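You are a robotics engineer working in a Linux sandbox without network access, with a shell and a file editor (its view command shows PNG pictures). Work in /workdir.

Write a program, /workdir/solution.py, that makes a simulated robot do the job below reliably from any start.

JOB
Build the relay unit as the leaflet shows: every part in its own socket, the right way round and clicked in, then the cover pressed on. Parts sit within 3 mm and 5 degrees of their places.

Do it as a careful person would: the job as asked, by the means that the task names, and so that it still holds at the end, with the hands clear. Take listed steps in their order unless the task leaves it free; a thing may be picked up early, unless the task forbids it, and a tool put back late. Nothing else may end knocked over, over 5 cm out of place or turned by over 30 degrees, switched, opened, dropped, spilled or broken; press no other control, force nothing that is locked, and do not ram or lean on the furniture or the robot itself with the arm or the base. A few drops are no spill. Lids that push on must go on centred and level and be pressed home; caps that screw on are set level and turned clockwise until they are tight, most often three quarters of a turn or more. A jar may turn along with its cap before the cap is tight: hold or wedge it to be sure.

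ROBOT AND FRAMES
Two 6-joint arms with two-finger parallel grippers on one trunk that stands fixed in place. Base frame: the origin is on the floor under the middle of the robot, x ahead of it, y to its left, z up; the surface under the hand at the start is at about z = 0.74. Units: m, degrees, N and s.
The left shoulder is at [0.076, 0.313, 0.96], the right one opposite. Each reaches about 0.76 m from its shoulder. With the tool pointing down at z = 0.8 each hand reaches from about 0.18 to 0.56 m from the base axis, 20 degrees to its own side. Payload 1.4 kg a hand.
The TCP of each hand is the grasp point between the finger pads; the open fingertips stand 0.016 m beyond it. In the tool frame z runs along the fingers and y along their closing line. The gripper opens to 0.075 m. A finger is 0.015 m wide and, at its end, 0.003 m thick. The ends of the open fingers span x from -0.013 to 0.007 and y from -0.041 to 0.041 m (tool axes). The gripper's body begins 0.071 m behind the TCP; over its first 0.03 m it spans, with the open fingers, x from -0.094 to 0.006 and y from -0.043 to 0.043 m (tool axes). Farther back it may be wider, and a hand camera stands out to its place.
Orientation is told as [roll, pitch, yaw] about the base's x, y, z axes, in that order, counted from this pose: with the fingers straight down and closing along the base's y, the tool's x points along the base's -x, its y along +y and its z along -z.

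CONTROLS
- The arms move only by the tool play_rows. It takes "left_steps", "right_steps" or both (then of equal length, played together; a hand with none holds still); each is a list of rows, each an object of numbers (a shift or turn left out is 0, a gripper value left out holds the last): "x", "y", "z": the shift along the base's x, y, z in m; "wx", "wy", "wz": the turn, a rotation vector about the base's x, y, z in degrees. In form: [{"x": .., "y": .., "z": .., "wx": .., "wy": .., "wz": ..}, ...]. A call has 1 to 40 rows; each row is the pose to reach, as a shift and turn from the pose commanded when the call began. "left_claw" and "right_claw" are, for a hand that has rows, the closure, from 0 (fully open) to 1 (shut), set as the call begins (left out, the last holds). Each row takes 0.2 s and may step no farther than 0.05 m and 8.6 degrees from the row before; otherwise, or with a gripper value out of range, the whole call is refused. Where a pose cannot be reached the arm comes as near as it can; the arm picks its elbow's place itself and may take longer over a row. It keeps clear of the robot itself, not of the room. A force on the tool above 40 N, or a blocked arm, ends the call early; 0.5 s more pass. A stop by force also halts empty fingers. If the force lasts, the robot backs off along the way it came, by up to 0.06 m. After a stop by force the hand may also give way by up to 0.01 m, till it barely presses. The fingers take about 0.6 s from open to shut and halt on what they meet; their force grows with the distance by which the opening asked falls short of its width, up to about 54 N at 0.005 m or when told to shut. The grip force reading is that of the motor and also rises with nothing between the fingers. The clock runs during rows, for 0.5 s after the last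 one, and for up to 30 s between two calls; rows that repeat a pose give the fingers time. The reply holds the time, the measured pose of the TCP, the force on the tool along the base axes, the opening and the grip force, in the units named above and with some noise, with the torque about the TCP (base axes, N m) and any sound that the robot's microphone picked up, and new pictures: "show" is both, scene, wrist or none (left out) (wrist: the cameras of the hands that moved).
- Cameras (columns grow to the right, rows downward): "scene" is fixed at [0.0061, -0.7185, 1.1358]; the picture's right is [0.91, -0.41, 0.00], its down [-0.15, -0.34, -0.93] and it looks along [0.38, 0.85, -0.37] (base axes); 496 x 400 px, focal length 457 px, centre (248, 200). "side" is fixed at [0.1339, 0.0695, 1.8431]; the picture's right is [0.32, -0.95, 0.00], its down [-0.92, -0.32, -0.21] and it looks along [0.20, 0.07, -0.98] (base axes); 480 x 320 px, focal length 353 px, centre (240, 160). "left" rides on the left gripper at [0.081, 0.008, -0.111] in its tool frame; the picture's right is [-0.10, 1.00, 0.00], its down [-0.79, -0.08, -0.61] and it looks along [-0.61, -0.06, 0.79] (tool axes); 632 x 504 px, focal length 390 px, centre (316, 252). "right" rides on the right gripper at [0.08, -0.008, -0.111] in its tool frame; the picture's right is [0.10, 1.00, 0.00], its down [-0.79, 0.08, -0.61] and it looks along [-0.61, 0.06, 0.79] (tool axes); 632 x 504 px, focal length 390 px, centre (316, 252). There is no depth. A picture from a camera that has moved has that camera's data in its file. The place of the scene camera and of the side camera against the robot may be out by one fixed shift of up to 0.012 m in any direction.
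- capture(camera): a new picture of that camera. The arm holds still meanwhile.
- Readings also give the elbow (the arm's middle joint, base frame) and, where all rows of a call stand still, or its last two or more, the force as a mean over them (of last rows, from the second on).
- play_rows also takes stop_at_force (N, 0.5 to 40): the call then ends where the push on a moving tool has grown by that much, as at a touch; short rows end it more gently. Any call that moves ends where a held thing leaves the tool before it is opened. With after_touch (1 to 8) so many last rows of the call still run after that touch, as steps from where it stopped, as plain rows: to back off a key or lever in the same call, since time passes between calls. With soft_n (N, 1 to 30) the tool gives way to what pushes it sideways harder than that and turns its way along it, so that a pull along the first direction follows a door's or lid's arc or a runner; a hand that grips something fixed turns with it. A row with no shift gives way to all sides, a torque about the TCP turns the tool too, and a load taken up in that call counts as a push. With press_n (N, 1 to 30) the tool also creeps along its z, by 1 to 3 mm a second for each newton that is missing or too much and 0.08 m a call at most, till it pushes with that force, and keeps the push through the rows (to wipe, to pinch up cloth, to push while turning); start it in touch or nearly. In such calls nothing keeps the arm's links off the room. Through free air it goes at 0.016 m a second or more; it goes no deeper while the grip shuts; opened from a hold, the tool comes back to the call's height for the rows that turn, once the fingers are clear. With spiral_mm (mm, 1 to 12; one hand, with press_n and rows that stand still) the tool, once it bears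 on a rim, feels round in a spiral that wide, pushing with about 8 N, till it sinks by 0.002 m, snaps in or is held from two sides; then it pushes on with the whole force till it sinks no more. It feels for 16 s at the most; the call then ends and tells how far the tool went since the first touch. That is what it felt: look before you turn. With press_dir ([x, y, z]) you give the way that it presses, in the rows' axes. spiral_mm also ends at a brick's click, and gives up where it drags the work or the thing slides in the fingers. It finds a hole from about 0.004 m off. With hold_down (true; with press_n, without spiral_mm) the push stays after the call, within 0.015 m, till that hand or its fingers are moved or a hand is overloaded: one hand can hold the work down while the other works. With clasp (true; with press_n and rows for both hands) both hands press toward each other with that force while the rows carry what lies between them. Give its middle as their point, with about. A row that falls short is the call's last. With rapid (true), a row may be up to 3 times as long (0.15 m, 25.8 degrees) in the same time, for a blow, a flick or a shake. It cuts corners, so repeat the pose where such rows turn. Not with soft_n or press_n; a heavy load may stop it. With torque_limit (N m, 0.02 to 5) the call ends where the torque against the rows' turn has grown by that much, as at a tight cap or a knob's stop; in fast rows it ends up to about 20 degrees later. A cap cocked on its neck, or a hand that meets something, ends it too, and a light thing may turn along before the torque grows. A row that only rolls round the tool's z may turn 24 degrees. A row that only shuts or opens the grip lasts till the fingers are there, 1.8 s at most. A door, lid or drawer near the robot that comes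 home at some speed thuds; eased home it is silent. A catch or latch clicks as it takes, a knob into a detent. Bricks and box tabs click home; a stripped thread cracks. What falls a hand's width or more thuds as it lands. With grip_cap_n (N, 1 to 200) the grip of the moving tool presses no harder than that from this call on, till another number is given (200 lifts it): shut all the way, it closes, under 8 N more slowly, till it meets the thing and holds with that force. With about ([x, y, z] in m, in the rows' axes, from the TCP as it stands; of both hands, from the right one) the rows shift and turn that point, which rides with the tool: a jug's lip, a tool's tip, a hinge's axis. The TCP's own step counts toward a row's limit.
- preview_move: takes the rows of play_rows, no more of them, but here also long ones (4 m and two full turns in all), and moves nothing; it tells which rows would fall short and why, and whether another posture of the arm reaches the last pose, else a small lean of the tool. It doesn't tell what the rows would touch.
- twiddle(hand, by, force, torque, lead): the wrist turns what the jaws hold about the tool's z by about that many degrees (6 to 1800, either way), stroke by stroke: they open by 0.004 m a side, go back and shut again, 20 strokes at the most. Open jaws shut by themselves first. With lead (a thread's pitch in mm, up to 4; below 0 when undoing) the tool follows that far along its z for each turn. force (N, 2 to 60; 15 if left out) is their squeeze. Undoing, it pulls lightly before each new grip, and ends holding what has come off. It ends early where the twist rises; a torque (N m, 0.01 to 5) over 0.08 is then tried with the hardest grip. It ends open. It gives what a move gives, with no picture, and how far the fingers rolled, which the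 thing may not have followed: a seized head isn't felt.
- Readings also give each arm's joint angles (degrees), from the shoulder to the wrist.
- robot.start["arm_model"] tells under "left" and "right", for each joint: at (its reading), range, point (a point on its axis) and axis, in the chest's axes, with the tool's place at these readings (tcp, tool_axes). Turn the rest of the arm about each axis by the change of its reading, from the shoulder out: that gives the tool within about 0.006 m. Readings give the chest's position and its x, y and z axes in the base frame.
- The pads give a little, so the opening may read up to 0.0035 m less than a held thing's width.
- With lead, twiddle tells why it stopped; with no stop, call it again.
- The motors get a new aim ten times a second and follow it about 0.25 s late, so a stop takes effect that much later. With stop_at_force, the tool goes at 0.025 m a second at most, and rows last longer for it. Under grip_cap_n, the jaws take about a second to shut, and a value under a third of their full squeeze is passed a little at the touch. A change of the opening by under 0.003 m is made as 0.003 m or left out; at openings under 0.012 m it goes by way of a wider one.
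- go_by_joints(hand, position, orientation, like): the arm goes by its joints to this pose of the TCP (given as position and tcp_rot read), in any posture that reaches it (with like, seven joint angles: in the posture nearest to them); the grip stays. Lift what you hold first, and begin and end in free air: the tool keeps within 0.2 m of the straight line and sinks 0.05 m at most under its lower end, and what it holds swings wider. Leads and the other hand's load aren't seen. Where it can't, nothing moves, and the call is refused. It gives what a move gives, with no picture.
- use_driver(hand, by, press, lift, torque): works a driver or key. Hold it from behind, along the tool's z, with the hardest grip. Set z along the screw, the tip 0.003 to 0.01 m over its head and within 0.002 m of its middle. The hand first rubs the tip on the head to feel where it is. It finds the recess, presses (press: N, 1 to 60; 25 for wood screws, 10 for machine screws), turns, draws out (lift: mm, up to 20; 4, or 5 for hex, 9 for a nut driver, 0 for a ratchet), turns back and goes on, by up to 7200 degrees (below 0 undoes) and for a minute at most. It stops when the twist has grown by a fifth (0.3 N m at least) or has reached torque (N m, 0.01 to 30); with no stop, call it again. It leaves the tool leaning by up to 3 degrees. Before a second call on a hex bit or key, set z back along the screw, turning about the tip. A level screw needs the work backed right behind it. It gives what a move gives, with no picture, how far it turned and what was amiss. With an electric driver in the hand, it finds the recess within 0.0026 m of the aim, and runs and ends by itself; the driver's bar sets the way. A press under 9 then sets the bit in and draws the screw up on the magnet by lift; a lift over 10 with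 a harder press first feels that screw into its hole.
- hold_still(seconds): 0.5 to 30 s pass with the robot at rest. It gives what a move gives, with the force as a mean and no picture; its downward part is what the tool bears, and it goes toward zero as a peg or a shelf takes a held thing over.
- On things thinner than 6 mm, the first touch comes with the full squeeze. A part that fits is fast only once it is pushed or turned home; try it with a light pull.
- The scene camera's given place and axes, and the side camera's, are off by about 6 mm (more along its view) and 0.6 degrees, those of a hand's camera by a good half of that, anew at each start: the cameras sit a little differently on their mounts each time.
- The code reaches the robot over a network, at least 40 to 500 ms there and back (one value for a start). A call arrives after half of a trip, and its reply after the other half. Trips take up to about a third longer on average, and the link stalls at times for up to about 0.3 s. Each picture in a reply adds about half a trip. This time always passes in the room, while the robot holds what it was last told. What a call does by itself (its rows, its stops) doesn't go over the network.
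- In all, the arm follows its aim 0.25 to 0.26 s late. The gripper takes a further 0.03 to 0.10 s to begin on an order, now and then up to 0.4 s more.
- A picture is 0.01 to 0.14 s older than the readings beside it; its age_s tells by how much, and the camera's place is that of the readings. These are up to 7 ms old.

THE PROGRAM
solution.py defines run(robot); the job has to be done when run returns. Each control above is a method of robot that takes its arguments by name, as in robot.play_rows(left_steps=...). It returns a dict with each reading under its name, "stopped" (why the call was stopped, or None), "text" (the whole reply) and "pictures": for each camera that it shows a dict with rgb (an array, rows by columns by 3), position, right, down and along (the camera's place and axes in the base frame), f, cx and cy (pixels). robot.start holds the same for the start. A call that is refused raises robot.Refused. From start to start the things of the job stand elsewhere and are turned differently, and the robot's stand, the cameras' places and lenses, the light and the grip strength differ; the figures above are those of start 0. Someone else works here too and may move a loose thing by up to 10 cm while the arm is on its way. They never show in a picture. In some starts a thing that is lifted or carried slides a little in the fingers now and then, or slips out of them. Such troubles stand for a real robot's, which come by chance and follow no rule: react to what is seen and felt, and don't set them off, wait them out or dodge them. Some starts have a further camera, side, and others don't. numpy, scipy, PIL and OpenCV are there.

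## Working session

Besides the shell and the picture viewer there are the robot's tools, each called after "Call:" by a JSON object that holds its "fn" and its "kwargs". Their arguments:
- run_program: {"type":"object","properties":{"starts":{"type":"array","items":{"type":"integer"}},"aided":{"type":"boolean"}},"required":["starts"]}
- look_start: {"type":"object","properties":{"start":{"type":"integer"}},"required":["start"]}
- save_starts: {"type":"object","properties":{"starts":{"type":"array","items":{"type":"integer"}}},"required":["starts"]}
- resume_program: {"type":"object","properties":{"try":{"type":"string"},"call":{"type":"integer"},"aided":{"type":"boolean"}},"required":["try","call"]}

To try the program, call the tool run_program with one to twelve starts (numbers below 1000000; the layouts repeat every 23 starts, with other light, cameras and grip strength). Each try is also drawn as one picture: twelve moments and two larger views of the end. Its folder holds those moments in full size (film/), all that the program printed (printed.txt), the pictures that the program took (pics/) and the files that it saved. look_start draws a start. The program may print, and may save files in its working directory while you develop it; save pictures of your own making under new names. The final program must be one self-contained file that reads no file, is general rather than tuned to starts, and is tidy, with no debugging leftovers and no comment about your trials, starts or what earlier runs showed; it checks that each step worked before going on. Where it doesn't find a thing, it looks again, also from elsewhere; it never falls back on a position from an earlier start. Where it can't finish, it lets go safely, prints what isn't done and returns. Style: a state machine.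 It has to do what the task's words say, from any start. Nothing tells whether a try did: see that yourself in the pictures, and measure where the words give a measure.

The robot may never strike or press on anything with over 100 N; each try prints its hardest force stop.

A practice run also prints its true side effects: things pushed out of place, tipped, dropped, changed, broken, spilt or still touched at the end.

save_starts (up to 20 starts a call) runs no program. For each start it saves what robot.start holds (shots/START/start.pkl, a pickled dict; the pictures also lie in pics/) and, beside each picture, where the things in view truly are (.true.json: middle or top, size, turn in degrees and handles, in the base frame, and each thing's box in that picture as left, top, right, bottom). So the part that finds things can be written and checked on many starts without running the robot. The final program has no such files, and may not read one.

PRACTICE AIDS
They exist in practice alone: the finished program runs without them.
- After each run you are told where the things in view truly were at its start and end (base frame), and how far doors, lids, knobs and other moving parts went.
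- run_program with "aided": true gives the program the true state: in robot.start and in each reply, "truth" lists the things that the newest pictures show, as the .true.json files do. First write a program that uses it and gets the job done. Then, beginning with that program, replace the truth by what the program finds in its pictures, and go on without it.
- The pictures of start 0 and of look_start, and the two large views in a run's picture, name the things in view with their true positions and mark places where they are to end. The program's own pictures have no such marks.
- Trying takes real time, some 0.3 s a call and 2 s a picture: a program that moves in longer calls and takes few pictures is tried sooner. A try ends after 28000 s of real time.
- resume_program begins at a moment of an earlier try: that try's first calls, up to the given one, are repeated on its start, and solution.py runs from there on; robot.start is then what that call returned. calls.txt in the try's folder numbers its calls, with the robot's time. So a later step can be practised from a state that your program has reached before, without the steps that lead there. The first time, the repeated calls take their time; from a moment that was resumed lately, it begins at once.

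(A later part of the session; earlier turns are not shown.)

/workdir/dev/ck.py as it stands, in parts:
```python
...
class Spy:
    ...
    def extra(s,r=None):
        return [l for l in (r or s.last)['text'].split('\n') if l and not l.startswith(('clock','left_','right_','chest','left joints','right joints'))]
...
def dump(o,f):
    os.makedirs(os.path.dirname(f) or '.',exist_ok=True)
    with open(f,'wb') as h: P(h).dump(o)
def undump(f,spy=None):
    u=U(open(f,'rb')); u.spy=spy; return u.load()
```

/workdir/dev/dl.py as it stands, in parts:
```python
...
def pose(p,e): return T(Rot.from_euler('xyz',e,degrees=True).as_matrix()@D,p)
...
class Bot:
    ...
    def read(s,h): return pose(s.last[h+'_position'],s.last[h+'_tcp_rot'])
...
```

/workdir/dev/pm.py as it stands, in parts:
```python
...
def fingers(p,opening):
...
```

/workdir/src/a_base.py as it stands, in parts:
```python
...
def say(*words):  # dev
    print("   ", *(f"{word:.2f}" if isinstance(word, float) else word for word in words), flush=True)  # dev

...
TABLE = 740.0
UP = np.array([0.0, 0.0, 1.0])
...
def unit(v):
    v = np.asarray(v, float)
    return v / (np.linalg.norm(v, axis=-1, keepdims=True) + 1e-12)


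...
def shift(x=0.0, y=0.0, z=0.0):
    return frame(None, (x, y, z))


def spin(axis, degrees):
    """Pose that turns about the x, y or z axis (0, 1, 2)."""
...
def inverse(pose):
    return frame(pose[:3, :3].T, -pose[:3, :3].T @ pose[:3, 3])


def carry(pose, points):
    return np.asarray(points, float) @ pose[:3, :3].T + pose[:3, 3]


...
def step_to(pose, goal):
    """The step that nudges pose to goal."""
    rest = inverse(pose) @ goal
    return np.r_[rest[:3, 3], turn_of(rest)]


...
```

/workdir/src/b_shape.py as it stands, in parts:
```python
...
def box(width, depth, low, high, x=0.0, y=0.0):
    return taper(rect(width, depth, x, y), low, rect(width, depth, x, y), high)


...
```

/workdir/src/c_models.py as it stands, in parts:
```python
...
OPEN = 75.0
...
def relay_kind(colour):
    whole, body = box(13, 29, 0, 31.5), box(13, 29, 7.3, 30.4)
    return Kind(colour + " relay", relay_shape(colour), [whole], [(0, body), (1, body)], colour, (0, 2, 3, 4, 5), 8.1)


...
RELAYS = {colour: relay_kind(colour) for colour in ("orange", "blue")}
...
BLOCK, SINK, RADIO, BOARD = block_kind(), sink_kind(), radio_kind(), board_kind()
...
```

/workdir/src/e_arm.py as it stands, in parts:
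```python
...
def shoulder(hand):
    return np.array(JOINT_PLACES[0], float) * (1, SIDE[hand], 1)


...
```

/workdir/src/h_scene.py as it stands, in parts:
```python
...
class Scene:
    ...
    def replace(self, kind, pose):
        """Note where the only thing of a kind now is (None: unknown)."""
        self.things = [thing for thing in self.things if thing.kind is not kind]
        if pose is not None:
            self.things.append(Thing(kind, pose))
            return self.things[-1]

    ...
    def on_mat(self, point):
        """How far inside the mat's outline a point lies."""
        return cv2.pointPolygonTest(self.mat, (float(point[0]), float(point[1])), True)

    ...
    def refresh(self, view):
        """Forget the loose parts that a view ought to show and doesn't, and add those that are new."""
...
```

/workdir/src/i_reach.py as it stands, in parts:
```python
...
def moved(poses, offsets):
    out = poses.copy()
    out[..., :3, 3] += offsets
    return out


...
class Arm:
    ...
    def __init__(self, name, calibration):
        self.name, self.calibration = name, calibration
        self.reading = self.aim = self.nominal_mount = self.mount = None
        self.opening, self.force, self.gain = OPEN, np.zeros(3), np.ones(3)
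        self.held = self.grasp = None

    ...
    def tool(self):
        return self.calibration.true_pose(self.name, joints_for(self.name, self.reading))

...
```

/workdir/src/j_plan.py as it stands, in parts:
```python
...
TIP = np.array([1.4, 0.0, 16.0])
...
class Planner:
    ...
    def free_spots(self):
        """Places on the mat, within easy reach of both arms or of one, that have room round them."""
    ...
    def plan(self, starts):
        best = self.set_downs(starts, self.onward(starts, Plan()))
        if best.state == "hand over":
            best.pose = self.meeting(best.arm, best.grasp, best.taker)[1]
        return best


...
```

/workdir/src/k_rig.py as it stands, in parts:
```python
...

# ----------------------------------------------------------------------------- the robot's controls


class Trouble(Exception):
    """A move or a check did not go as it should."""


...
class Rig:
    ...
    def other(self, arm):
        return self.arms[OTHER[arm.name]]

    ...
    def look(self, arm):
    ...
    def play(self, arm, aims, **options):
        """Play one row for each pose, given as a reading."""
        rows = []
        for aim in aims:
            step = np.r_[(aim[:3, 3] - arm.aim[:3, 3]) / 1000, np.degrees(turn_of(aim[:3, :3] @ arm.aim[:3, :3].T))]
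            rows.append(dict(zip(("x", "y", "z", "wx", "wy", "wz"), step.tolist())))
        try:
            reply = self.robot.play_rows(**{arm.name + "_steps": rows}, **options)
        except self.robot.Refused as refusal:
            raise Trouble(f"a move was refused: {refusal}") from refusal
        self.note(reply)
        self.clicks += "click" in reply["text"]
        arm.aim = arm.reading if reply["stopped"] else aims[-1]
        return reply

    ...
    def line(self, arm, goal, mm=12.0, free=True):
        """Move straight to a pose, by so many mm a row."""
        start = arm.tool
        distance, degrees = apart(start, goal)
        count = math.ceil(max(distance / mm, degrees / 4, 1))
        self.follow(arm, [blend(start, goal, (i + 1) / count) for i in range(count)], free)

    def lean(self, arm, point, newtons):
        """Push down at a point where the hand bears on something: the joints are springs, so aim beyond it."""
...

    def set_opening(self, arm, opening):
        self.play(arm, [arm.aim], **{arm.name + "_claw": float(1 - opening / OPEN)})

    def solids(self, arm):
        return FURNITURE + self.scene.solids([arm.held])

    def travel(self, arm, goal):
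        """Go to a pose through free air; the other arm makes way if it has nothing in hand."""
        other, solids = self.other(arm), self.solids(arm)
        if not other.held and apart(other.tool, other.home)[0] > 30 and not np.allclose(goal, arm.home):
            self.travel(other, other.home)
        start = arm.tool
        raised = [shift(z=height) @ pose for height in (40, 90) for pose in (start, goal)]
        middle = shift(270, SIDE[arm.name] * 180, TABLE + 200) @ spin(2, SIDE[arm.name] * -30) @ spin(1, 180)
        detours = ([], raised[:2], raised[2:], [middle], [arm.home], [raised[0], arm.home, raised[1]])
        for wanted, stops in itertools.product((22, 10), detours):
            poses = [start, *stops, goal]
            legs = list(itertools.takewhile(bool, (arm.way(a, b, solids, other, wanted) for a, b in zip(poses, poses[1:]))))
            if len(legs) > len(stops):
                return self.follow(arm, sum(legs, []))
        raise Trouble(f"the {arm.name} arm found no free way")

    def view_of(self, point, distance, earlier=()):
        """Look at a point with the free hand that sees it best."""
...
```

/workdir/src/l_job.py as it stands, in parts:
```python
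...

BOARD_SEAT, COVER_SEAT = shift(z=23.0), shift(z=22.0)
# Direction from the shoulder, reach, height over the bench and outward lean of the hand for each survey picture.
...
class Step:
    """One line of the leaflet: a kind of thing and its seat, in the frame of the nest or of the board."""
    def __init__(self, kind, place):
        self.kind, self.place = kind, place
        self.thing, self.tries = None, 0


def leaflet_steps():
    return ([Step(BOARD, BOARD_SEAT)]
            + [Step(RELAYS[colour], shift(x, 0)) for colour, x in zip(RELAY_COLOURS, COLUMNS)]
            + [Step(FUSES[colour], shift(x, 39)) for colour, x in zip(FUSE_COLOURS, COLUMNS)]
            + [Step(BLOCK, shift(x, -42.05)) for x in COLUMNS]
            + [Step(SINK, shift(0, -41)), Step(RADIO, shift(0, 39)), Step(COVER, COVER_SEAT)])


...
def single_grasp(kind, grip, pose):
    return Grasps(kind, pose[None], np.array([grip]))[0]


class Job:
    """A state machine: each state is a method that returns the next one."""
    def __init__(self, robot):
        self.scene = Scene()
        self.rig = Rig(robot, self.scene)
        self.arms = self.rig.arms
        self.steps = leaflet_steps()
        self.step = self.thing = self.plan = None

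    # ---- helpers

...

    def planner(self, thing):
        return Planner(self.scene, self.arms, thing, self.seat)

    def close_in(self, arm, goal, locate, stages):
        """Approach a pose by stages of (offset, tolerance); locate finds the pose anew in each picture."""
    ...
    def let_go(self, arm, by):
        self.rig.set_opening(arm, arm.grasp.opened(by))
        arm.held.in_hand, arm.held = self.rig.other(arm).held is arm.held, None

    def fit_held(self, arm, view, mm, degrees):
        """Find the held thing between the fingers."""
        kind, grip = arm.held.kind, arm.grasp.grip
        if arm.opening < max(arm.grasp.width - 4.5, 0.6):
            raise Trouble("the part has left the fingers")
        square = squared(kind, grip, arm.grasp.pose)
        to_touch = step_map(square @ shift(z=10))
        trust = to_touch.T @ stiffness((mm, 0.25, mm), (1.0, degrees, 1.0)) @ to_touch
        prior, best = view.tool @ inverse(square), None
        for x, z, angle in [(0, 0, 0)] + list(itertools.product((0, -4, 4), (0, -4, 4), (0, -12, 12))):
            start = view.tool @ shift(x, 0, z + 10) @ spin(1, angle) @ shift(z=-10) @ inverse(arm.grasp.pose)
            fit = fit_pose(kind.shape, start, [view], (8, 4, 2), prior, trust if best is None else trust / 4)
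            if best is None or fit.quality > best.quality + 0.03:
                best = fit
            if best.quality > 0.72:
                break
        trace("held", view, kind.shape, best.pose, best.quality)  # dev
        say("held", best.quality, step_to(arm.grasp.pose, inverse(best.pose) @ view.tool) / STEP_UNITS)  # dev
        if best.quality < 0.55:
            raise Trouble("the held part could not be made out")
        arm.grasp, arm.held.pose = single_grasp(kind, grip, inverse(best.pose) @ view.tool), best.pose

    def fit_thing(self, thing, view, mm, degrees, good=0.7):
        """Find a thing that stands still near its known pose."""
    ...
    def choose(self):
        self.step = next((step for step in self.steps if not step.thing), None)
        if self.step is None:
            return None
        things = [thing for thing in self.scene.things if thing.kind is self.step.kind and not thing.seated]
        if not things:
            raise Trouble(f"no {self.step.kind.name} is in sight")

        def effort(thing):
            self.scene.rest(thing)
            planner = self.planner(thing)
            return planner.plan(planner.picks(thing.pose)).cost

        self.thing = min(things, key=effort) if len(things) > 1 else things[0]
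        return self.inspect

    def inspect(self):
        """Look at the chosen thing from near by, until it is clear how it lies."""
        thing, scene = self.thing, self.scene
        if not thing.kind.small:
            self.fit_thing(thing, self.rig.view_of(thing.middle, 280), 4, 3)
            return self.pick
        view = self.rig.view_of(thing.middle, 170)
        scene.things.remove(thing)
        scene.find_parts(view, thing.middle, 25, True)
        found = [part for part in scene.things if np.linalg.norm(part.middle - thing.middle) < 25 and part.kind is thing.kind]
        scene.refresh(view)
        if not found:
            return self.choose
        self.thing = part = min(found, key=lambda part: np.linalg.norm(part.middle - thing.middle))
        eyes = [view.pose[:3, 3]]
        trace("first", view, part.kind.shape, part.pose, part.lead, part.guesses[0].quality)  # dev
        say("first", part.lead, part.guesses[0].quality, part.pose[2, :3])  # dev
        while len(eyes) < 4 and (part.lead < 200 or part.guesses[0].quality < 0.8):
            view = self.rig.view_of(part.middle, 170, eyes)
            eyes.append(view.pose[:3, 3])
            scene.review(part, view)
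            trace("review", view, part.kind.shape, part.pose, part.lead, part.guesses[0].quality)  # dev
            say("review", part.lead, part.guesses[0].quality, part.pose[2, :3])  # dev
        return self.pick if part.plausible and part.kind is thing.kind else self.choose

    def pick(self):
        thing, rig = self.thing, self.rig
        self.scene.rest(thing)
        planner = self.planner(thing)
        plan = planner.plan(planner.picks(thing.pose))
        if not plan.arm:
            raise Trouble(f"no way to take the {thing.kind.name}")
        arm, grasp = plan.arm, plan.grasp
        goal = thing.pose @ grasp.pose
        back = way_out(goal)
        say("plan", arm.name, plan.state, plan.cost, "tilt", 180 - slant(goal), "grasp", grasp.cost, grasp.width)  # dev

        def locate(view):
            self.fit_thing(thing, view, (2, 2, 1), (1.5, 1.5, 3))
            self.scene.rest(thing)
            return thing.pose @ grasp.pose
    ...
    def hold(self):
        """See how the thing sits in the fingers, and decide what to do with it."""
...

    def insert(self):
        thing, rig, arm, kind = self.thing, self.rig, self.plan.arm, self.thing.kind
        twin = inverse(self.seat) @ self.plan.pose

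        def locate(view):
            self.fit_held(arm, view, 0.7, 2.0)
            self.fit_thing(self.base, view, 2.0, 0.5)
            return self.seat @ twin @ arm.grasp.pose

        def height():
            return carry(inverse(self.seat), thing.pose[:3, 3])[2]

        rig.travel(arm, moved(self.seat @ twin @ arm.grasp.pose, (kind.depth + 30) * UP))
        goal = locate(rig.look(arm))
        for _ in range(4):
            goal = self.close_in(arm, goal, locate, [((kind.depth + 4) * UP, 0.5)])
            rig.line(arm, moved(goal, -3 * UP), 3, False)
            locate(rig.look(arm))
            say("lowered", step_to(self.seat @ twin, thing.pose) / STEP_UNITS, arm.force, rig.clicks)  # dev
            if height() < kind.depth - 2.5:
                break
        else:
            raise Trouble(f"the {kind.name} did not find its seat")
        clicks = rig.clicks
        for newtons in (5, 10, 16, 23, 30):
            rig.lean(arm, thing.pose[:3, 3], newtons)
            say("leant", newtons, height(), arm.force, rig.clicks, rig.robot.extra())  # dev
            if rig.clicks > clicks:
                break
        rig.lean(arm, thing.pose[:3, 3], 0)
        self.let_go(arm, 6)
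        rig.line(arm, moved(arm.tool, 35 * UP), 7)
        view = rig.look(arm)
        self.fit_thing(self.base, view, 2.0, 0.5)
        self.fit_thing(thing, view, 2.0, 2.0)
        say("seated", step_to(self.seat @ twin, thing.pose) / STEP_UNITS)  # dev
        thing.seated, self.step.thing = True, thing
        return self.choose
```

```bash
cd /workdir; cat src/j_plan.py dev/devrun.py dev/ck.py dev/tr.py dev/lg.py dev/t26.py; cat solution.py
```

```text
from i_reach import *

# ----------------------------------------------------------------------------- choosing grasps

TIP = np.array([1.4, 0.0, 16.0])
LEAST_OPENING = 12.5


class Grasps:
    """Ways to hold a thing: the tool's pose in its frame, the number of the grip, its width, touch and cost."""

    def __init__(self, kind, pose, grip):
        self.kind, self.pose, self.grip = kind, pose, grip
        self.width, self.touch, self.cost = np.zeros(len(grip)), np.zeros((len(grip), 3)), np.zeros(len(grip))
        for number, (axis, solid) in enumerate(kind.grips):
            own, size = grip == number, solid.high - solid.low
            counts = np.where(np.arange(3) == axis, 1, np.clip(np.round(size), 3, 40)).astype(int)
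            face = solid.low + size * (np.argwhere(np.ones(counts)) + 0.5) / counts
            x, _, z = np.moveaxis(carry_all(inverses(pose[own]), face), -1, 0)
            pad = np.clip(np.min([15.8 - z, 7.5 - x, (x + 17.5 - 0.84 * z) * 0.76, z + 12], 0) / 1.5, 0, 1) + 1e-9
            area = pad.mean(1) * size.prod() / size[axis]
            self.width[own], self.touch[own] = size[axis], pad @ face / pad.sum(1, keepdims=True)
            self.cost[own] = (35 if kind.small else 150) / area

    def __getitem__(self, index):
        some = copy.copy(self)
        for name in ("pose", "grip", "width", "touch", "cost"):
            setattr(some, name, getattr(self, name)[index])
        return some

    def opened(self, by):
        return np.clip(self.width + by, LEAST_OPENING, OPEN)


@functools.lru_cache(maxsize=None)
def grasps_of(kind):
    poses, grips = [], []
    for number, (axis, solid) in enumerate(kind.grips):
        size, first, second = solid.high - solid.low, (axis + 1) % 3, (axis + 2) % 3
        counts = np.where(np.arange(3) == axis, 1, np.clip(np.round(size / 3.2), 2, 8) + 1).astype(int)
        tips = np.array(list(itertools.product(*(np.linspace(low, high, count) if count > 1 else [(low + high) / 2]
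                                                 for low, high, count in zip(solid.low, solid.high, counts)))))
        for angle, flip in itertools.product(range(0, 360, 15), (0, 180)):
            rot = (spin(axis, angle) @ frame(np.eye(3)[:, [second, axis, first]]) @ spin(2, flip))[:3, :3]
            poses += [frame(rot, tip - rot @ TIP) for tip in tips]
            grips += [number] * len(tips)
    grasps = Grasps(kind, np.array(poses), np.array(grips))
    grasps = grasps[grasps.cost < 1.8]
    skin = np.concatenate([solid.skin(3 if kind.small else 8) for solid in kind.solids])
    room = [gripper_distance(carry_all(inverses(some.pose), skin), some.width + 2.2).min(1)
            for some in (grasps[i:i + 200] for i in range(0, len(grasps.cost), 200))]
    return grasps[np.concatenate(room) > 1.0]


def way_out(poses):
    """The direction in which the tool leaves a thing on the bench: between upward and backward."""
    return unit(UP - poses[..., :3, 2])


def pair_room(giver, takers):
    """How far two grippers stay from each other while one takes a thing over from the other."""
    local = inverse(giver.pose) @ takers.pose
    room = np.where(local[:, 2, 2] < 0.65, 8.0, 0.0)
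    for theirs, own, gap in ((0, 9, 0), (0, 0, 0), (8, 0, 0), (0, 9, 12), (8, 0, -12), (0, 9, 30), (8, 0, -30)):
        left = np.nonzero(room > 1.0)[0]
        poses = shift(z=max(-gap, 0)) @ local[left] @ shift(z=-max(gap, 0))
        widths = takers[left].opened(own) if own else takers.width[left]
        width = giver.opened(theirs) if theirs else giver.width
        gaps = gripper_distance(gripper_points(poses, widths), width) - CLOUD_PLAY
        if gap == 0:
            gaps = np.minimum(gaps, gripper_distance(gripper_points(inverses(poses), width), widths) - CLOUD_PLAY)
        room[left] = np.minimum(room[left], gaps.min(1, initial=8.0))
    return room


class Plan:
    """An arm's grasp of a thing, the state that follows, the pose to bring the thing to, and the other arm's grasp."""

    def __init__(self, cost=np.inf, arm=None, grasp=None, state=None, pose=None, taker=None):
        self.cost, self.arm, self.grasp, self.state, self.pose, self.taker = cost, arm, grasp, state, pose, taker


class Planner:
    """Finds the cheapest way to get one thing into its seat."""

    HAND_OVER, SET_DOWN = 1.5, 2.5
    MEETING_TURNS = np.array([spin(2, yaw) @ spin(0, roll) @ spin(1, pitch) for yaw in range(-45, 46, 15)
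                              for roll in range(-45, 46, 15) for pitch in range(0, 360, 15)])

    def __init__(self, scene, arms, thing, seat):
        self.scene, self.arms, self.thing, self.kind, self.seat = scene, arms, thing, thing.kind, seat
        self.solids = FURNITURE + scene.solids([thing])
        self.grasps = grasps_of(self.kind)
        self.known = {}

    def remember(self, key, make):
            self.known[key] = make()

    def posture(self, arm, poses, backs):
        """Cost of the arm's posture and of its camera's view, at poses and on the way there."""
        eye = unit(poses[:, :3, :3] @ (inverse(arm.mount)[:3, 3] - TIP))
        costs = np.maximum(arm.strain(poses), arm.strain(moved(poses, backs)) / 2) + 6 * np.maximum(0.6 - eye[:, 2], 0) ** 2
        return np.where(poses[:, 2, 2] < -0.5, costs + 2.5 * (1 + poses[:, 2, 2]), np.inf)

    def pick_costs(self, arm, pose, grasps):
        """Cost of taking the thing from a pose, or of setting it down there, by each grasp, and how far to open."""
        poses = pose @ grasps.pose
        costs, openings = self.posture(arm, poses, 35 * way_out(poses)) + grasps.cost, grasps.opened(14)
        solids = self.solids + [solid.at(pose) for solid in self.kind.solids]
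        good = np.nonzero(np.isfinite(costs))[0]
        costs[good] += tight(arm.room(moved(poses[good], 2.2 * UP), grasps.width[good], self.solids, 6.0), 1.2) / 2
        good = np.nonzero(np.isfinite(costs))[0]
        extra = np.full(len(good), np.inf)
        for by in (14, 9, 6):
            some = np.nonzero(extra > (4 / by) ** 2)[0]
            rooms = [arm.room(moved(poses[good[some]], 2.2 * UP + gap * way_out(poses[good[some]])),
                              grasps.opened(by)[good[some]], solids, 6.0) for gap in (0, 14)]
            cost = tight(np.minimum(*rooms), 1.2) / 2 + (4 / by) ** 2
            better = cost < extra[some]
            extra[some[better]], openings[good[some[better]]] = cost[better], grasps.opened(by)[good[some[better]]]
        costs[good] += extra
        return costs, openings

    def place_costs(self, arm, grasps):
        """Cost of putting the thing into its seat by each grasp, and the seat's twin that has this cost."""
        table = []
        for twin in self.kind.twins:
            poses = self.seat @ twin @ grasps.pose
            lever = np.linalg.norm(grasps.touch[:, :2], axis=1) / (0.4 * self.kind.radius)
            costs = self.posture(arm, poses, 35 * UP) + grasps.cost + lever ** 2
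            for openings, lift in ((grasps.width, 0), (grasps.opened(6), 0), (grasps.opened(6), 14)):
                good = np.nonzero(np.isfinite(costs))[0]
                costs[good] += tight(arm.room(moved(poses[good], lift * UP), openings[good], self.solids, 8.0), 1.2) / 2
            table.append(costs)
        return np.min(table, 0), np.argmin(table, 0)

    def meeting(self, arm, giver, taker):
        """Cost and pose of the thing at which the other arm can take it over."""
        other = self.arms[OTHER[arm.name]]
        across = unit(SIDE[arm.name] * (taker.pose[:3, 2] - giver.pose[:3, 2]))
        square = unit(np.cross(across, giver.pose[:3, 0] + 0.3 * giver.pose[:3, 1]))
        turns = self.MEETING_TURNS @ frame([square, across, np.cross(square, across)]) @ shift(*-self.kind.shape.middle)
        poses = np.concatenate([shift(x, y, TABLE + z) @ turns for x, y, z in (
            (330, 0, 80), (330, 0, 130), (330, 0, 190), (400, 0, 130), (340, 70, 130), (340, -70, 130))])
        costs = (poses[:, 2, 3] - TABLE) / 400
        for hand, grasp, back in ((arm, giver, 0), (other, taker, 0), (arm, giver, 50), (other, taker, 60)):
            good = np.nonzero(np.isfinite(costs))[0]
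            costs[good] += hand.strain(poses[good] @ grasp.pose @ shift(z=-back)) / 2
        good = np.argsort(costs)[:min(250, np.isfinite(costs).sum())]
        if len(good) == 0:
            return np.inf, None
        own, theirs = poses[good] @ giver.pose, poses[good] @ taker.pose
        room = np.min([arm.room(own, giver.opened(8), self.solids, 40), other.room(theirs, taker.opened(9), self.solids, 40),
                       clearance(carry_all(poses[good], self.kind.skin), 0.0, self.solids, 40),
                       limb_room(arm, own, other, theirs)], 0)
        costs = costs[good] + tight(room, 14) / 2
        return costs.min(), poses[good[costs.argmin()]]

    def takers(self, arm):
        """Grasps by which an arm can insert the thing, and their costs."""
        def make():
            costs = self.place_costs(arm, self.grasps)[0]
            chosen = varied(self.grasps, costs, 300, 3.0)
            return self.grasps[chosen], costs[chosen]

        return self.remember(arm.name, make)

    def hand_over(self, arm, grasp):
        """The cheapest hand-overs from a grasp, as (cost without the meeting, taker) pairs."""
        def make():
            takers, costs = self.takers(self.arms[OTHER[arm.name]])
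            costs = costs + self.HAND_OVER + 1.5 * tight(pair_room(grasp, takers), 1.3)
            return [(costs[k], takers[k]) for k in varied(takers, costs, 5, 1e3)]

        return self.remember((arm.name, np.round(grasp.pose, 2).tobytes()), make)

    def onward(self, starts, best):
        """The cheapest plan that inserts or hands over, for (arm, grasps, costs so far) triples, if it beats best."""
        pairs = []
        for arm, grasps, costs in starts:
            ends, twins = self.place_costs(arm, grasps)
            i = np.argmin(costs + ends)
            if costs[i] + ends[i] < best.cost:
                best = Plan(costs[i] + ends[i], arm, grasps[i], "insert", self.seat @ self.kind.twins[twins[i]])
        for arm, grasps, costs in starts:
            least = self.takers(self.arms[OTHER[arm.name]])[1].min(initial=np.inf) + self.HAND_OVER
            for i in varied(grasps, costs, 120, 3.0):
                if costs[i] + least < min([best.cost] + [pair.cost + 1 for pair in pairs]):
                    pairs += [Plan(costs[i] + cost, arm, grasps[i], "hand over", None, taker)
                              for cost, taker in self.hand_over(arm, grasps[i])]
        for plan in sorted(pairs, key=lambda pair: pair.cost)[:60]:
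            if plan.cost + 0.3 < best.cost:
                key = (plan.arm.name, np.round(np.r_[plan.grasp.pose[:3, :3], plan.taker.pose[:3, :3]] * 9).astype(int).tobytes())
                cost, _ = self.remember(key, lambda: self.meeting(plan.arm, plan.grasp, plan.taker))
                plan.cost += cost
                best = min(best, plan, key=lambda one: one.cost)
        return best

    def picks(self, pose):
        """For each arm that can take the thing from a pose: the arm, its grasps and their costs."""
        def make():
            some = self.grasps[(pose @ self.grasps.pose)[:, 2, 2] < -0.5]
            tips = gripper_points(pose @ some.pose, some.width)[:, CLOUD[:, 2] > 12, 2].min(1)
            rise = np.maximum(carry(pose, self.kind.skin)[:, 2].min() - tips, 0)
            upward = pose[2, :3] - (some.pose[:, :3, 1] @ pose[2, :3])[:, None] * some.pose[:, :3, 1]
            some = Grasps(self.kind, moved(some.pose, rise[:, None] * upward), some.grip)
            return some[some.cost < 5]

        grasps, starts = self.remember(np.round(pose[2, :3] + 2, 4).tobytes(), make), []
        for arm in self.arms.values():
            costs = self.pick_costs(arm, pose, grasps)[0]
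            good = np.isfinite(costs)
            if good.any():
                starts.append((arm, grasps[good], costs[good]))
        return starts

    def free_spots(self):
        """Places on the mat, within easy reach of both arms or of one, that have room round them."""
        points = np.array([(x, y, TABLE + 4) for x in range(240, 421, 15) for y in range(-240, 241, 15)
                           if self.scene.on_mat((x, y)) > 25 + self.kind.radius / 2], float)
        room = clearance(points[:, None], self.kind.radius, self.solids[len(FURNITURE):], 45.0)
        spots = []
        for middle in (0, 110, -110):
            costs = tight(room, 6) + (45 - room) / 25 + (np.hypot(points[:, 0] - 300, points[:, 1] - middle) / 110) ** 2
            if np.isfinite(costs).any() and all(np.linalg.norm(points[costs.argmin()] - spot) > 50 for spot in spots):
                spots.append(points[costs.argmin()])
        return spots

    def set_downs(self, starts, best):
        """The cheapest plan that sets the thing down to be taken anew, if it beats best."""
        options = []
        for spot, stand, yaw in itertools.product(self.free_spots(), self.kind.stands, range(0, 360, 30)):
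            pose = spin(2, yaw) @ RESTING[stand] @ shift(*-self.kind.shape.middle)
            pose = shift(spot[0], spot[1], TABLE - carry(pose, self.kind.shape.points)[:, 2].min()) @ pose
            for arm, grasps, costs in starts:
                chosen = varied(grasps, np.where((pose @ grasps.pose)[:, 2, 2] < -0.5, costs, np.inf), 25)
                if len(chosen):
                    totals = costs[chosen] + self.pick_costs(arm, pose, grasps[chosen])[0] / 2 + self.SET_DOWN
                    options.append(Plan(totals.min(), arm, grasps[chosen[totals.argmin()]], "set down", pose))
        least = min(self.takers(arm)[1].min(initial=np.inf) for arm in self.arms.values()) + 0.5
        for plan in sorted(options, key=lambda option: option.cost)[:60]:
            if plan.cost + least < best.cost:
                rest = self.onward(self.picks(plan.pose), Plan(best.cost - plan.cost))
                if rest.arm:
                    plan.cost += rest.cost
                    best = plan
        return best

    def plan(self, starts):
        best = self.set_downs(starts, self.onward(starts, Plan()))
        if best.state == "hand over":
            best.pose = self.meeting(best.arm, best.grasp, best.taker)[1]
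        return best


def varied(grasps, costs, count, cell=6.0):
    """Numbers of the cheapest grasps, the best first, of which no two have the same turn and nearly the same place."""
    order = np.argsort(costs)[:np.isfinite(costs).sum()]
    keys = np.c_[np.round(grasps.pose[order, :3, 1:3].reshape(-1, 6) * 9), np.round(grasps.touch[order] / cell)]
    return order[np.sort(np.unique(keys, axis=0, return_index=True)[1])[:count]]
"dev runner with checkpoints"
import sys; sys.path.insert(0,'/workdir/src'); sys.path.insert(0,'/workdir/dev')
from l_job import *
import ck,time,traceback,a_base
np.set_printoptions(precision=1,suppress=True,linewidth=170)
def run(robot,resume=None,until=None,hook=None,patient=False):
    spy=ck.Spy(robot); t0=time.time()
    if resume:
        job,name,spy.n=ck.undump(resume,spy); state=getattr(job,name)
    else: job=Job(spy); state=job.survey
    try:
        if hook: state=hook(job) or state
        while state:
            ck.dump((job,state.__name__,spy.n),f'ck/{spy.n}_{state.__name__}.pkl')
            if until and until(job,state.__name__): break
            spy.tag=state.__name__
            print(f'[{spy.n}] {time.time()-t0:.0f}s',state.__name__,job.step.kind.name if job.step else '',flush=True)
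            try: state=state()
            except Trouble as trouble:
                print('TROUBLE',spy.n,trouble,flush=True)
                if not patient: break
                state=job.recover
    finally: ck.dump((a_base.TRACE,spy.log),'trace.pkl')
"dev: call logging and checkpoints"
import sys; sys.path.insert(0,'/workdir/src')
import pickle,io,os,time,glob,numpy as np
import c_models as M, b_shape as B
KINDS={k.name:k for k in [M.NEST,M.LEFT_TRAY,M.RIGHT_TRAY,M.REST,M.LEAFLET,M.BOARD,M.COVER]+M.SMALL_KINDS}
class Spy:
    def __init__(s,robot): s.r=robot; s.start=robot.start; s.Refused=robot.Refused; s.n=0; s.log=[]; s.tag=''; s.last=robot.start; s.spent=0
    def __getattr__(s,name):
        def call(**kw):
            t=time.time(); r=getattr(s.r,name)(**kw); s.n+=1; s.spent+=time.time()-t
            d={k:v for k,v in r.items() if k!='pictures'}; d.update(n=s.n,call=name,kw={k:(v[-1],len(v)) if k.endswith('steps') else v for k,v in kw.items()},tag=s.tag); s.log.append(d)
            if name!='capture': s.last=r
            return r
        return call
    def extra(s,r=None):
        return [l for l in (r or s.last)['text'].split('\n') if l and not l.startswith(('clock','left_','right_','chest','left joints','right joints'))]
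class P(pickle.Pickler):
    def persistent_id(s,o):
        if isinstance(o,M.Kind): return ('kind',o.name)
        if isinstance(o,Spy): return ('spy',)
        if isinstance(o,B.Shape):
            if o is M.PALM: return ('palm',)
            for k in KINDS.values():
                if k.shape is o: return ('shape',k.name)
class U(pickle.Unpickler):
    def persistent_load(s,i): return {'kind':lambda:KINDS[i[1]],'spy':lambda:s.spy,'palm':lambda:M.PALM,'shape':lambda:KINDS[i[1]].shape}[i[0]]()
def dump(o,f):
    os.makedirs(os.path.dirname(f) or '.',exist_ok=True)
    with open(f,'wb') as h: P(h).dump(o)
def undump(f,spy=None):
    u=U(open(f,'rb')); u.spy=spy; return u.load()
"tr.py RUN n1 n2 ... [tag=..] [z=..] : overlays of traced fits at call numbers"
import sys,glob,json; sys.path.insert(0,'/workdir/dev'); import ck
from k_rig import *
from PIL import Image
def rundir(r): return glob.glob(f'/workdir/runs/{r}*')[0]
def picture(run,n,hand):
    d=rundir(run); T,L=ck.undump(d+'/trace.pkl'); caps=[l['n'] for l in L if l['call']=='capture']
    fs=sorted((f for f in glob.glob(d+'/pics/*.png') if not f.split('/')[-1].startswith('000')),key=lambda f:int(f.split('/')[-1].split('_')[0]))
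    f=fs[len(fs)-len(caps)+caps.index(n)]; j=json.load(open(f[:-4]+'.json')); return np.array(Image.open(f).convert('RGB')),j
def draw(rgb,j,items,size=400,margin=25,full=False):
    v=View(dict(rgb=rgb,f=j['f'],cx=j['cx'],cy=j['cy']),np.eye(4))
    w=(0,0,*v.size) if full or not items else v.window(items[0][0],items[0][1],margin) or (0,0,*v.size)
    k=max(1,min(6,round(size/max(w[2]-w[0],w[3]-w[1])+.4))); im=cv2.resize(rgb[w[1]:w[3],w[0]:w[2]],None,fx=k,fy=k,interpolation=cv2.INTER_CUBIC)
    for (sh,loc),c in zip(items,[(255,0,255),(255,255,0),(0,255,255)]*3):
        f=v.draw([(sh,loc)],w,k); g=np.r_[sh.group,-1][f]; e=(g!=np.roll(g,1,0))|(g!=np.roll(g,1,1)); im[e]=(im[e]*.45+np.array(c)*.55)
    s=size/max(im.shape[:2]); im=cv2.resize(im,None,fx=s,fy=s,interpolation=cv2.INTER_AREA); out=np.zeros((size,size,3),np.uint8); out[:im.shape[0],:im.shape[1]]=im; return out
def save(ims,cols):
    ims=ims+[ims[0]*0]*(-len(ims)%cols); Image.fromarray(np.vstack([np.hstack(ims[i:i+cols]) for i in range(0,len(ims),cols)])).save('/workdir/view/a.png')
if __name__=='__main__':
    o=dict(a.split('=') for a in sys.argv[2:] if '=' in a); ns=[int(a) for a in sys.argv[2:] if '=' not in a]; run=sys.argv[1]
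    T,L=ck.undump(rundir(run)+'/trace.pkl'); ims=[]; caps=[l['n'] for l in L if l['call']=='capture']
    for n in ns:
        n=max(c for c in caps if c<=n); it=[t for t in T if t[1]==n and o.get('tag','') in t[0]]; rgb,j=picture(run,n,None)
        items=[(t[3],t[4]) for t in it]
        im=draw(rgb,j,items if 'raw' not in o else [],int(o.get('z',400)),int(o.get('m',25)),'full' in o); cv2.putText(im,f'{n} '+' '.join(f'{t[0]} {t[5][-1]:.2f}' for t in it),(3,14),0,.45,(255,0,0),1); ims.append(im)
    save(ims,int(o.get('c',min(3,len(ims)))))
"lg.py RUN a b : calls"
import sys,glob; sys.path.insert(0,'/workdir/dev'); import ck, numpy as np
T,L=ck.undump(glob.glob(f'/workdir/runs/{sys.argv[1]}*')[0]+'/trace.pkl')
for l in L:
    if int(sys.argv[2])<=l['n']<=int(sys.argv[3]) and l['call']!='capture':
        h=[k for k in l['kw'] if k.endswith('steps')][0][:-6]; row,n=l['kw'][h+'_steps']
        print(l['n'],l['tag'],h[0],n,np.round([row[k]*1000 for k in 'xyz'],1),l['kw'].get(h+'_claw',''),np.round(np.array(l[h+'_position'])*1000,1),l[h+'_tcp_rot'],l[h+'_contact_force'],l[h+'_opening'],
          [x[:160] for x in l['text'].split('\n') if x and not x.startswith(('clock','left_','right_','chest','left joints','right joints'))],{k:l[k] for k in l if 'sound' in k or 'hear' in k} or '')
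"planner statistics"
from off import *
np.set_printoptions(precision=1,suppress=True,linewidth=170)
def setup(s):
    sc=scene_of(s); T,M=pickle.load(open(f'/workdir/dev/scp_{s}.pkl','rb')); sc.things=[Thing(KIND[k],p) for k,p in T]
    arms={h:Arm(h,sc.calibration) for h in SIDE}
    for h in SIDE: arms[h].mount=M[h]
    return sc,arms
STEPS=[(BOARD,None)]+[(RELAYS[c],(x,0)) for c,x in zip(RELAY_COLOURS,COLUMNS)]+[(FUSES[c],(x,39)) for c,x in zip(FUSE_COLOURS,COLUMNS)]+[(BLOCK,(x,-42.05)) for x in COLUMNS]+[(SINK,(0,-41)),(RADIO,(0,39)),(COVER,None)]
def snap(sc,t):
    z=t.pose[2,:3]; i=np.abs(z).argmax()
    if t.kind.small and abs(z[i])>.9 and t.kind is not SINK:
        a=t.pose[:3,i]*np.sign(z[i]); m=t.middle; t.pose=shift(*m)@frame(turn(np.cross(a,UP)))@shift(*-m)@t.pose
    if t.kind.small: t.pose=shift(z=sc.floor(t.middle)-carry(t.pose,t.kind.shape.points)[:,2].min())@t.pose
def tilt(T): return 180-slant(T)
if __name__=='__main__':
  for k in SMALL_KINDS[1:3]+SMALL_KINDS[-3:]+[BOARD,COVER]:
    t0=time.time(); print(k.name,len(grasps_of(k).cost),'%.1fs'%(time.time()-t0),end='; ')
  print(len(CLOUD))
  for s in map(int,sys.argv[1:]):
    sc,arms=setup(s); nest=sc.fixtures['nest'].pose; B=nest@shift(z=23); print('start',s,nest[:2,3])
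    for t in sc.things: snap(sc,t)
    for kind,xy in STEPS:
        c=[t for t in sc.things if t.kind is kind and not t.seated]
        if not c: continue
        t=c[0]; seat=B@shift(*xy) if xy else B; t0=time.time()
        r=min(np.linalg.norm((t.middle-shoulder(h))[:2]) for h in SIDE); up=t.pose[2,:3].round(0)+0; txt=''
        for it in range(3):
            P=Planner(sc,arms,t,seat); st=P.picks(t.pose); p=P.plan(st)
            txt+=f' | {p.arm.name[0]} {p.state[:4]} {p.cost:.1f} t{tilt(t.pose@p.grasp.pose):.0f}>{tilt(p.pose@p.grasp.pose):.0f}' if p.arm else f' NONE picks {len(st)}'
            if p.state!='set down': break
            t.pose=p.pose
        print(f'  {kind.name[-10:]:10s} r{r:.0f} up{"xyz"[np.abs(up).argmax()]}{up.sum():+.0f}',txt,'%.1fs'%(time.time()-t0))
        t.pose=seat; t.seated=True
import sys; sys.path.insert(0,'/workdir/dev')
import devrun
from l_job import *
def experiment(self):
    thing, rig, arm, kind = self.thing, self.rig, self.plan.arm, self.thing.kind
    twin = inverse(self.seat) @ self.plan.pose
    import l_job; l_job.say=lambda *a:0
    def locate(view):
        self.fit_held(arm, view, 0.7, 2.0); self.fit_thing(self.base, view, 2.0, 0.5)
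        return self.seat @ twin @ arm.grasp.pose
    def show(tag):
        text=rig.robot.extra(); locate(rig.look(arm)); print(tag,step_to(self.seat @ twin, thing.pose) / STEP_UNITS,'read %.1f'%arm.reading[2,3],arm.force,text)
    rig.travel(arm, moved(self.seat @ twin @ arm.grasp.pose, (kind.depth + 30) * UP))
    goal = self.close_in(arm, locate(rig.look(arm)), locate, [((kind.depth + 4) * UP, 0.5)])
    rig.line(arm, moved(goal, -3 * UP), 3,False); show('lowered')
    for n in (8,14,20,30):
        rig.lean(arm,thing.pose[:3,3],n); print('lean',n,rig.robot.extra()); rig.lean(arm,thing.pose[:3,3],0); show('   0'); g=arm.tool
        rig.line(arm,moved(g,14*UP),3,False); show('   pull'); rig.line(arm,moved(g,-5*UP),3,False)
    rig.lean(arm, thing.pose[:3, 3], 0); self.let_go(arm, 6); rig.line(arm, moved(arm.tool, 35 * UP), 7)
    thing.seated, self.step.thing = True, thing
    return self.choose
experiment.__name__='insert'; Job.insert=experiment
def run(robot): devrun.run(robot,'/workdir/runs/014_start1/ck/48_insert.pkl',until=lambda job,state: job.steps[1].thing)
```

```bash
cd /workdir; python - <<'EOF'
import re
p='src/a_base.py'; s=open(p).read()
s=s.replace('''    print("   ", *(f"{word:.2f}" if isinstance(word, float) else word for word in words), flush=True)  # dev''','''    print("   ", *(f"{word:.2f}" if isinstance(word, float) else word for word in words), file=open("log.txt", "a"))  # dev''')
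open(p,'w').write(s)

p='src/k_rig.py'; s=open(p).read()
s=s.replace('''self.clicks += "click" in reply["text"]''','''self.clicks += any(sound in reply["text"] for sound in ("snap", "click"))''')
s=s.replace('''        other, solids = self.other(arm), self.solids(arm)
''','''        other, solids = self.other(arm), self.solids(arm) + [STRAY_THINGS]
''')
s=s.replace('''class Trouble(Exception):''','''STRAY_THINGS = box(3000, 3000, TABLE - 200, TABLE + 32)


class Trouble(Exception):''')
s=s.replace("controls\n\n\nSTRAY","controls\n\nSTRAY")
open(p,'w').write(s)

p='src/l_job.py'; s=open(p).read()
s=s.replace("BOARD_SEAT, COVER_SEAT = shift(z=23.0), shift(z=22.0)","BOARD_SEAT, COVER_SEAT = shift(z=23.8), shift(z=22.0)")
s=s.replace('''    def fit_held(self, arm, view, mm, degrees):
        """Find the held thing between the fingers."""''','''    def fit_held(self, arm, view, mm, degrees, share=1.0):
        """Find the held thing between the fingers; unless it has slid, its distance counts only by a share."""''')
s=s.replace('''        arm.grasp, arm.held.pose = single_grasp(kind, grip, inverse(best.pose) @ view.tool), best.pose
''','''        ray = unit(best.pose[:3, 3] - view.pose[:3, 3])
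        change = best.pose[:3, 3] - (view.tool @ inverse(arm.grasp.pose))[:3, 3]
        if kind.small and np.linalg.norm(np.cross(change, ray)) < 1.0:
            best.pose = moved(best.pose, (share - 1) * (change @ ray) * ray)
        self.held_at(arm, view, best.pose)

    @staticmethod
    def held_at(arm, view, pose):
        arm.grasp, arm.held.pose = single_grasp(arm.held.kind, arm.grasp.grip, inverse(pose) @ view.tool), pose
''')
i=s.index("    def insert(self):")
s=s[:i]+'''    def insert(self):
        """Lower the held thing onto its seat, until it stands in the middle of it."""
        thing, rig, arm, kind = self.thing, self.rig, self.plan.arm, self.thing.kind
        share = 0.35

        def locate(view):
            self.fit_held(arm, view, 0.7, 2.0, share)
            self.fit_thing(self.base, view, 2.0, 0.5)
            return self.seat @ twin @ arm.grasp.pose

        twin = inverse(self.seat) @ self.plan.pose
        rig.travel(arm, moved(self.seat @ twin @ arm.grasp.pose, (kind.depth + 30) * UP))
        goal = locate(rig.look(arm))
        for attempt in range(6):
            goal = self.close_in(arm, goal, locate, [((kind.depth + 3.5) * UP, 0.5)])
            rig.line(arm, moved(goal, (kind.depth - 2) * UP), 3, False)
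            rig.lean(arm, thing.pose[:3, 3], 4)
            view = rig.look(arm)
            locate(view)
            sunk = kind.depth - self.misfit(thing)[1]
            say("lowered", step_to(self.seat @ twin, thing.pose) / STEP_UNITS, arm.force, rig.clicks)  # dev
            if sunk > 4:
                return self.push
            if kind.small and sunk > -4:
                ray = unit(thing.pose[:3, 3] - view.pose[:3, 3])
                self.held_at(arm, view, moved(thing.pose, sunk / ray[2] * ray))
                share = 0.0
            say("touched", step_to(self.seat @ twin, thing.pose) / STEP_UNITS, self.misfit(thing)[0])  # dev
            if self.misfit(thing)[0] < 0.7 + 0.1 * attempt:
                return self.push
            goal = self.seat @ twin @ arm.grasp.pose
            rig.lean(arm, thing.pose[:3, 3], 0)
        raise Trouble(f"the {kind.name} did not find its seat")

    def push(self):
        thing, rig, arm = self.thing, self.rig, self.plan.arm
        clicks = rig.clicks
        for newtons in (10, 16, 22, 28, 34) if thing.kind is not BOARD else (10,):
            rig.lean(arm, thing.pose[:3, 3], newtons)
            say("leant", newtons, self.misfit(thing)[1], arm.force, rig.clicks, rig.robot.extra())  # dev
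            if rig.clicks > clicks:
                break
        rig.lean(arm, thing.pose[:3, 3], 0)
        view = rig.look(arm)
        self.fit_held(arm, view, 1.5, 4.0, 0.0)
        self.fit_thing(self.base, view, 2.0, 0.5)
        say("pushed", step_to(self.seat, thing.pose) / STEP_UNITS)  # dev
        if rig.clicks == clicks and self.misfit(thing)[1] > 3:
            raise Trouble(f"the {thing.kind.name} did not go in")
        self.let_go(arm, 6)
        rig.line(arm, moved(arm.tool, 35 * UP), 7)
        view = rig.look(arm)
        self.fit_thing(self.base, view, 2.0, 0.5)
        self.fit_thing(thing, view, 2.0, 2.0)
        say("seated", step_to(self.seat, thing.pose) / STEP_UNITS)  # dev
        thing.seated, self.step.thing = True, thing
        return self.choose

    def search(self):
        """Look for the present step's thing, first where it was last."""
        kind, scene = self.step.kind, self.scene
        spots = [np.array((x, y, TABLE)) for x in range(270, 700, 140) for y in range(-480, 601, 180) if scene.on_mat((x, y)) > 0]
        last = self.last_seen.get(kind, scene.fixtures["nest"].middle) * (1, 1, 0) + TABLE * UP
        views = []
        for spot in [last, last] + sorted(spots, key=lambda spot: np.linalg.norm(spot - last)):
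            views.append(self.rig.view_of(spot, 250 if kind.small else 330, [view.pose[:3, 3] for view in views[-1:]]))
            scene.refresh(views[-1])
            if not kind.small:
                (scene.find_board if kind is BOARD else scene.find_cover)(views[-3:])
            if self.candidates():
                return self.choose
        raise Trouble(f"no {kind.name} is in sight")

    def recover(self):
        """Get the hands clear after a trouble, and go on from what they hold."""
        rig = self.rig
        self.step.tries += 1
        for arm in self.arms.values():
            if arm.held and arm.opening < 0.6:
                self.last_seen[arm.held.kind] = arm.held.middle
                self.scene.things.remove(arm.held)
                arm.held = None
            if not arm.held and arm.shut and arm.opening > 0.6:
                rig.set_opening(arm, min(OPEN, arm.opening + 10))
            if arm.tool[2, 3] < TABLE + 90:
                rig.lean(arm, arm.tool[:3, 3], 0)
                rig.line(arm, moved(arm.tool, 35 * UP), 7)
        holder = next((arm for arm in self.arms.values() if arm.held), None)
        if holder and self.step.tries % 3:
            return self.hold
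        if holder:
            return self.put_aside
        if self.step.tries > 5:
            self.step.given_up = True
        return self.choose

    def put_aside(self):
        """Lay the held thing down on a free spot, however it sits in the fingers."""
        rig, thing = self.rig, self.thing
        arm = next(arm for arm in self.arms.values() if arm.held)
        spot = min(self.planner(thing).free_spots(), key=lambda spot: np.linalg.norm(spot - shoulder(arm.name)))
        x, y, _ = spot - shoulder(arm.name)
        goal = shift(*spot) @ spin(2, math.degrees(math.atan2(y, x))) @ spin(1, 180) @ shift(*-TIP)
        rig.travel(arm, moved(goal, 55 * UP))
        rig.line(arm, moved(goal, -6 * UP), 5, False)
        self.let_go(arm, 20)
        rig.line(arm, moved(arm.tool, 45 * UP), 7)
        self.last_seen[thing.kind] = spot
        self.scene.things.remove(thing)
        return self.choose

    def finish(self):
        for arm in self.arms.values():
            self.rig.travel(arm, arm.home)
        print("Not done:", ", ".join(step.kind.name for step in self.steps if not step.thing) or "nothing")
'''
s=s.replace('''        self.thing, self.tries = None, 0
''','''        self.thing, self.tries, self.given_up = None, 0, False
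''')
s=s.replace('''        self.step = self.thing = self.plan = None
''','''        self.step = self.thing = self.plan = None
        self.last_seen = {}
''')
s=s.replace('''    def planner(self, thing):''','''    def misfit(self, thing):
        """How far a thing's foot is beside its seat at the worst corner, and how high over it."""
        corners = np.array([(x, y, 0) for x in (-1, 1) for y in (-1, 1)]) * (thing.kind.shape.high - thing.kind.shape.low) / 2
        misses = [carry(inverse(self.seat @ twin) @ thing.pose, corners) - corners for twin in thing.kind.twins]
        return min((np.abs(miss[:, :2]).max(), miss[:, 2].mean()) for miss in misses)

    def candidates(self):
        return [thing for thing in self.scene.things if thing.kind is self.step.kind and not thing.seated]

    def planner(self, thing):''')
s=s.replace('''        self.step = next((step for step in self.steps if not step.thing), None)
        if self.step is None:
            return None
        things = [thing for thing in self.scene.things if thing.kind is self.step.kind and not thing.seated]
        if not things:
            raise Trouble(f"no {self.step.kind.name} is in sight")
''','''        self.step = next((step for step in self.steps if not step.thing and not step.given_up), None)
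        if self.step is None or self.steps[0].given_up:
            return self.finish
        things = self.candidates()
        if not things:
            return self.search
''')
s=s.replace('''        if not thing.kind.small:
            self.fit_thing(thing, self.rig.view_of(thing.middle, 280), 4, 3)
            return self.pick
        view = self.rig.view_of(thing.middle, 170)
        scene.things.remove(thing)
''','''        self.last_seen[thing.kind] = thing.middle
        view = self.rig.view_of(thing.middle, 170 if thing.kind.small else 280)
        scene.things.remove(thing)
        if not thing.kind.small:
            self.fit_thing(thing, view, 4, 3)
            scene.things.append(thing)
            return self.pick
''')
s=s.replace('''        if not plan.arm:
            raise Trouble(f"no way to take the {thing.kind.name}")''','''        if not plan.arm:
            self.step.given_up = True  # dev
            raise Trouble(f"no way to take the {thing.kind.name}")''')
open(p,'w').write(s)

p='src/k_rig.py'; s=open(p).read()
s=s.replace('''    def set_opening(self, arm, opening):
''','''    def set_opening(self, arm, opening):
        arm.shut = opening == 0
''')
open(p,'w').write(s)
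p='src/i_reach.py'; s=open(p).read()
s=s.replace('''        self.opening, self.force, self.gain = OPEN, np.zeros(3), np.ones(3)''','''        self.opening, self.shut, self.force, self.gain = OPEN, False, np.zeros(3), np.ones(3)''')
open(p,'w').write(s)
p='src/c_models.py'; s=open(p).read()
s=s.replace("(0, 2, 3, 4, 5), 8.1)","(0, 2, 3, 4, 5), 6.4)")
open(p,'w').write(s)
p='src/l_job.py'; s=open(p).read()
s=s.replace("Step(RELAYS[colour], shift(x, 0))","Step(RELAYS[colour], shift(x, 0, 1.7))")
open(p,'w').write(s)
EOF
cat > dev/devrun.py <<'EOF'
"dev runner with checkpoints"
import sys; sys.path.insert(0,'/workdir/src'); sys.path.insert(0,'/workdir/dev')
from l_job import *
import ck,time,traceback,a_base,collections
np.set_printoptions(precision=1,suppress=True,linewidth=170)
def run(robot,resume=None,until=None,hook=None,patient=True,limit=2500):
    spy=ck.Spy(robot); t0=time.time(); troubles=[]; row=0
    if resume:
        job,name,spy.n=ck.undump(resume,spy); state=getattr(job,name)
    else: job=Job(spy); state=job.survey
    def log(*a): print(*a,file=open('log.txt','a'))
    try:
        if hook: state=hook(job) or state
        while state and spy.n<limit:
            ck.dump((job,state.__name__,spy.n),f'ck/{spy.n}_{state.__name__}.pkl')
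            if until and until(job,state.__name__): break
            spy.tag=state.__name__
            log(f'[{spy.n}] {time.time()-t0:.0f}s',state.__name__,job.step.kind.name if job.step else '')
            try: state=state(); row=row if spy.tag=='recover' else 0
            except Trouble as trouble:
                log('TROUBLE',spy.n,spy.tag,trouble); troubles.append(spy.n); row+=1
                if not patient or row>12: break
                state=job.recover
    except Exception: log(traceback.format_exc()); print(traceback.format_exc()[-300:])
    finally:
        ck.dump((a_base.TRACE,spy.log),'trace.pkl'); print('calls',spy.n,'troubles',len(troubles),'done',''.join('x' if s.thing else '-' for s in job.steps),'%.0fs'%(time.time()-t0))
EOF
cat > solution.py <<'EOF'
import sys; sys.path.insert(0,'/workdir/dev')
import devrun
def run(robot): devrun.run(robot,limit=700)
EOF
python -c "import solution"
```

```text
(no output)
```

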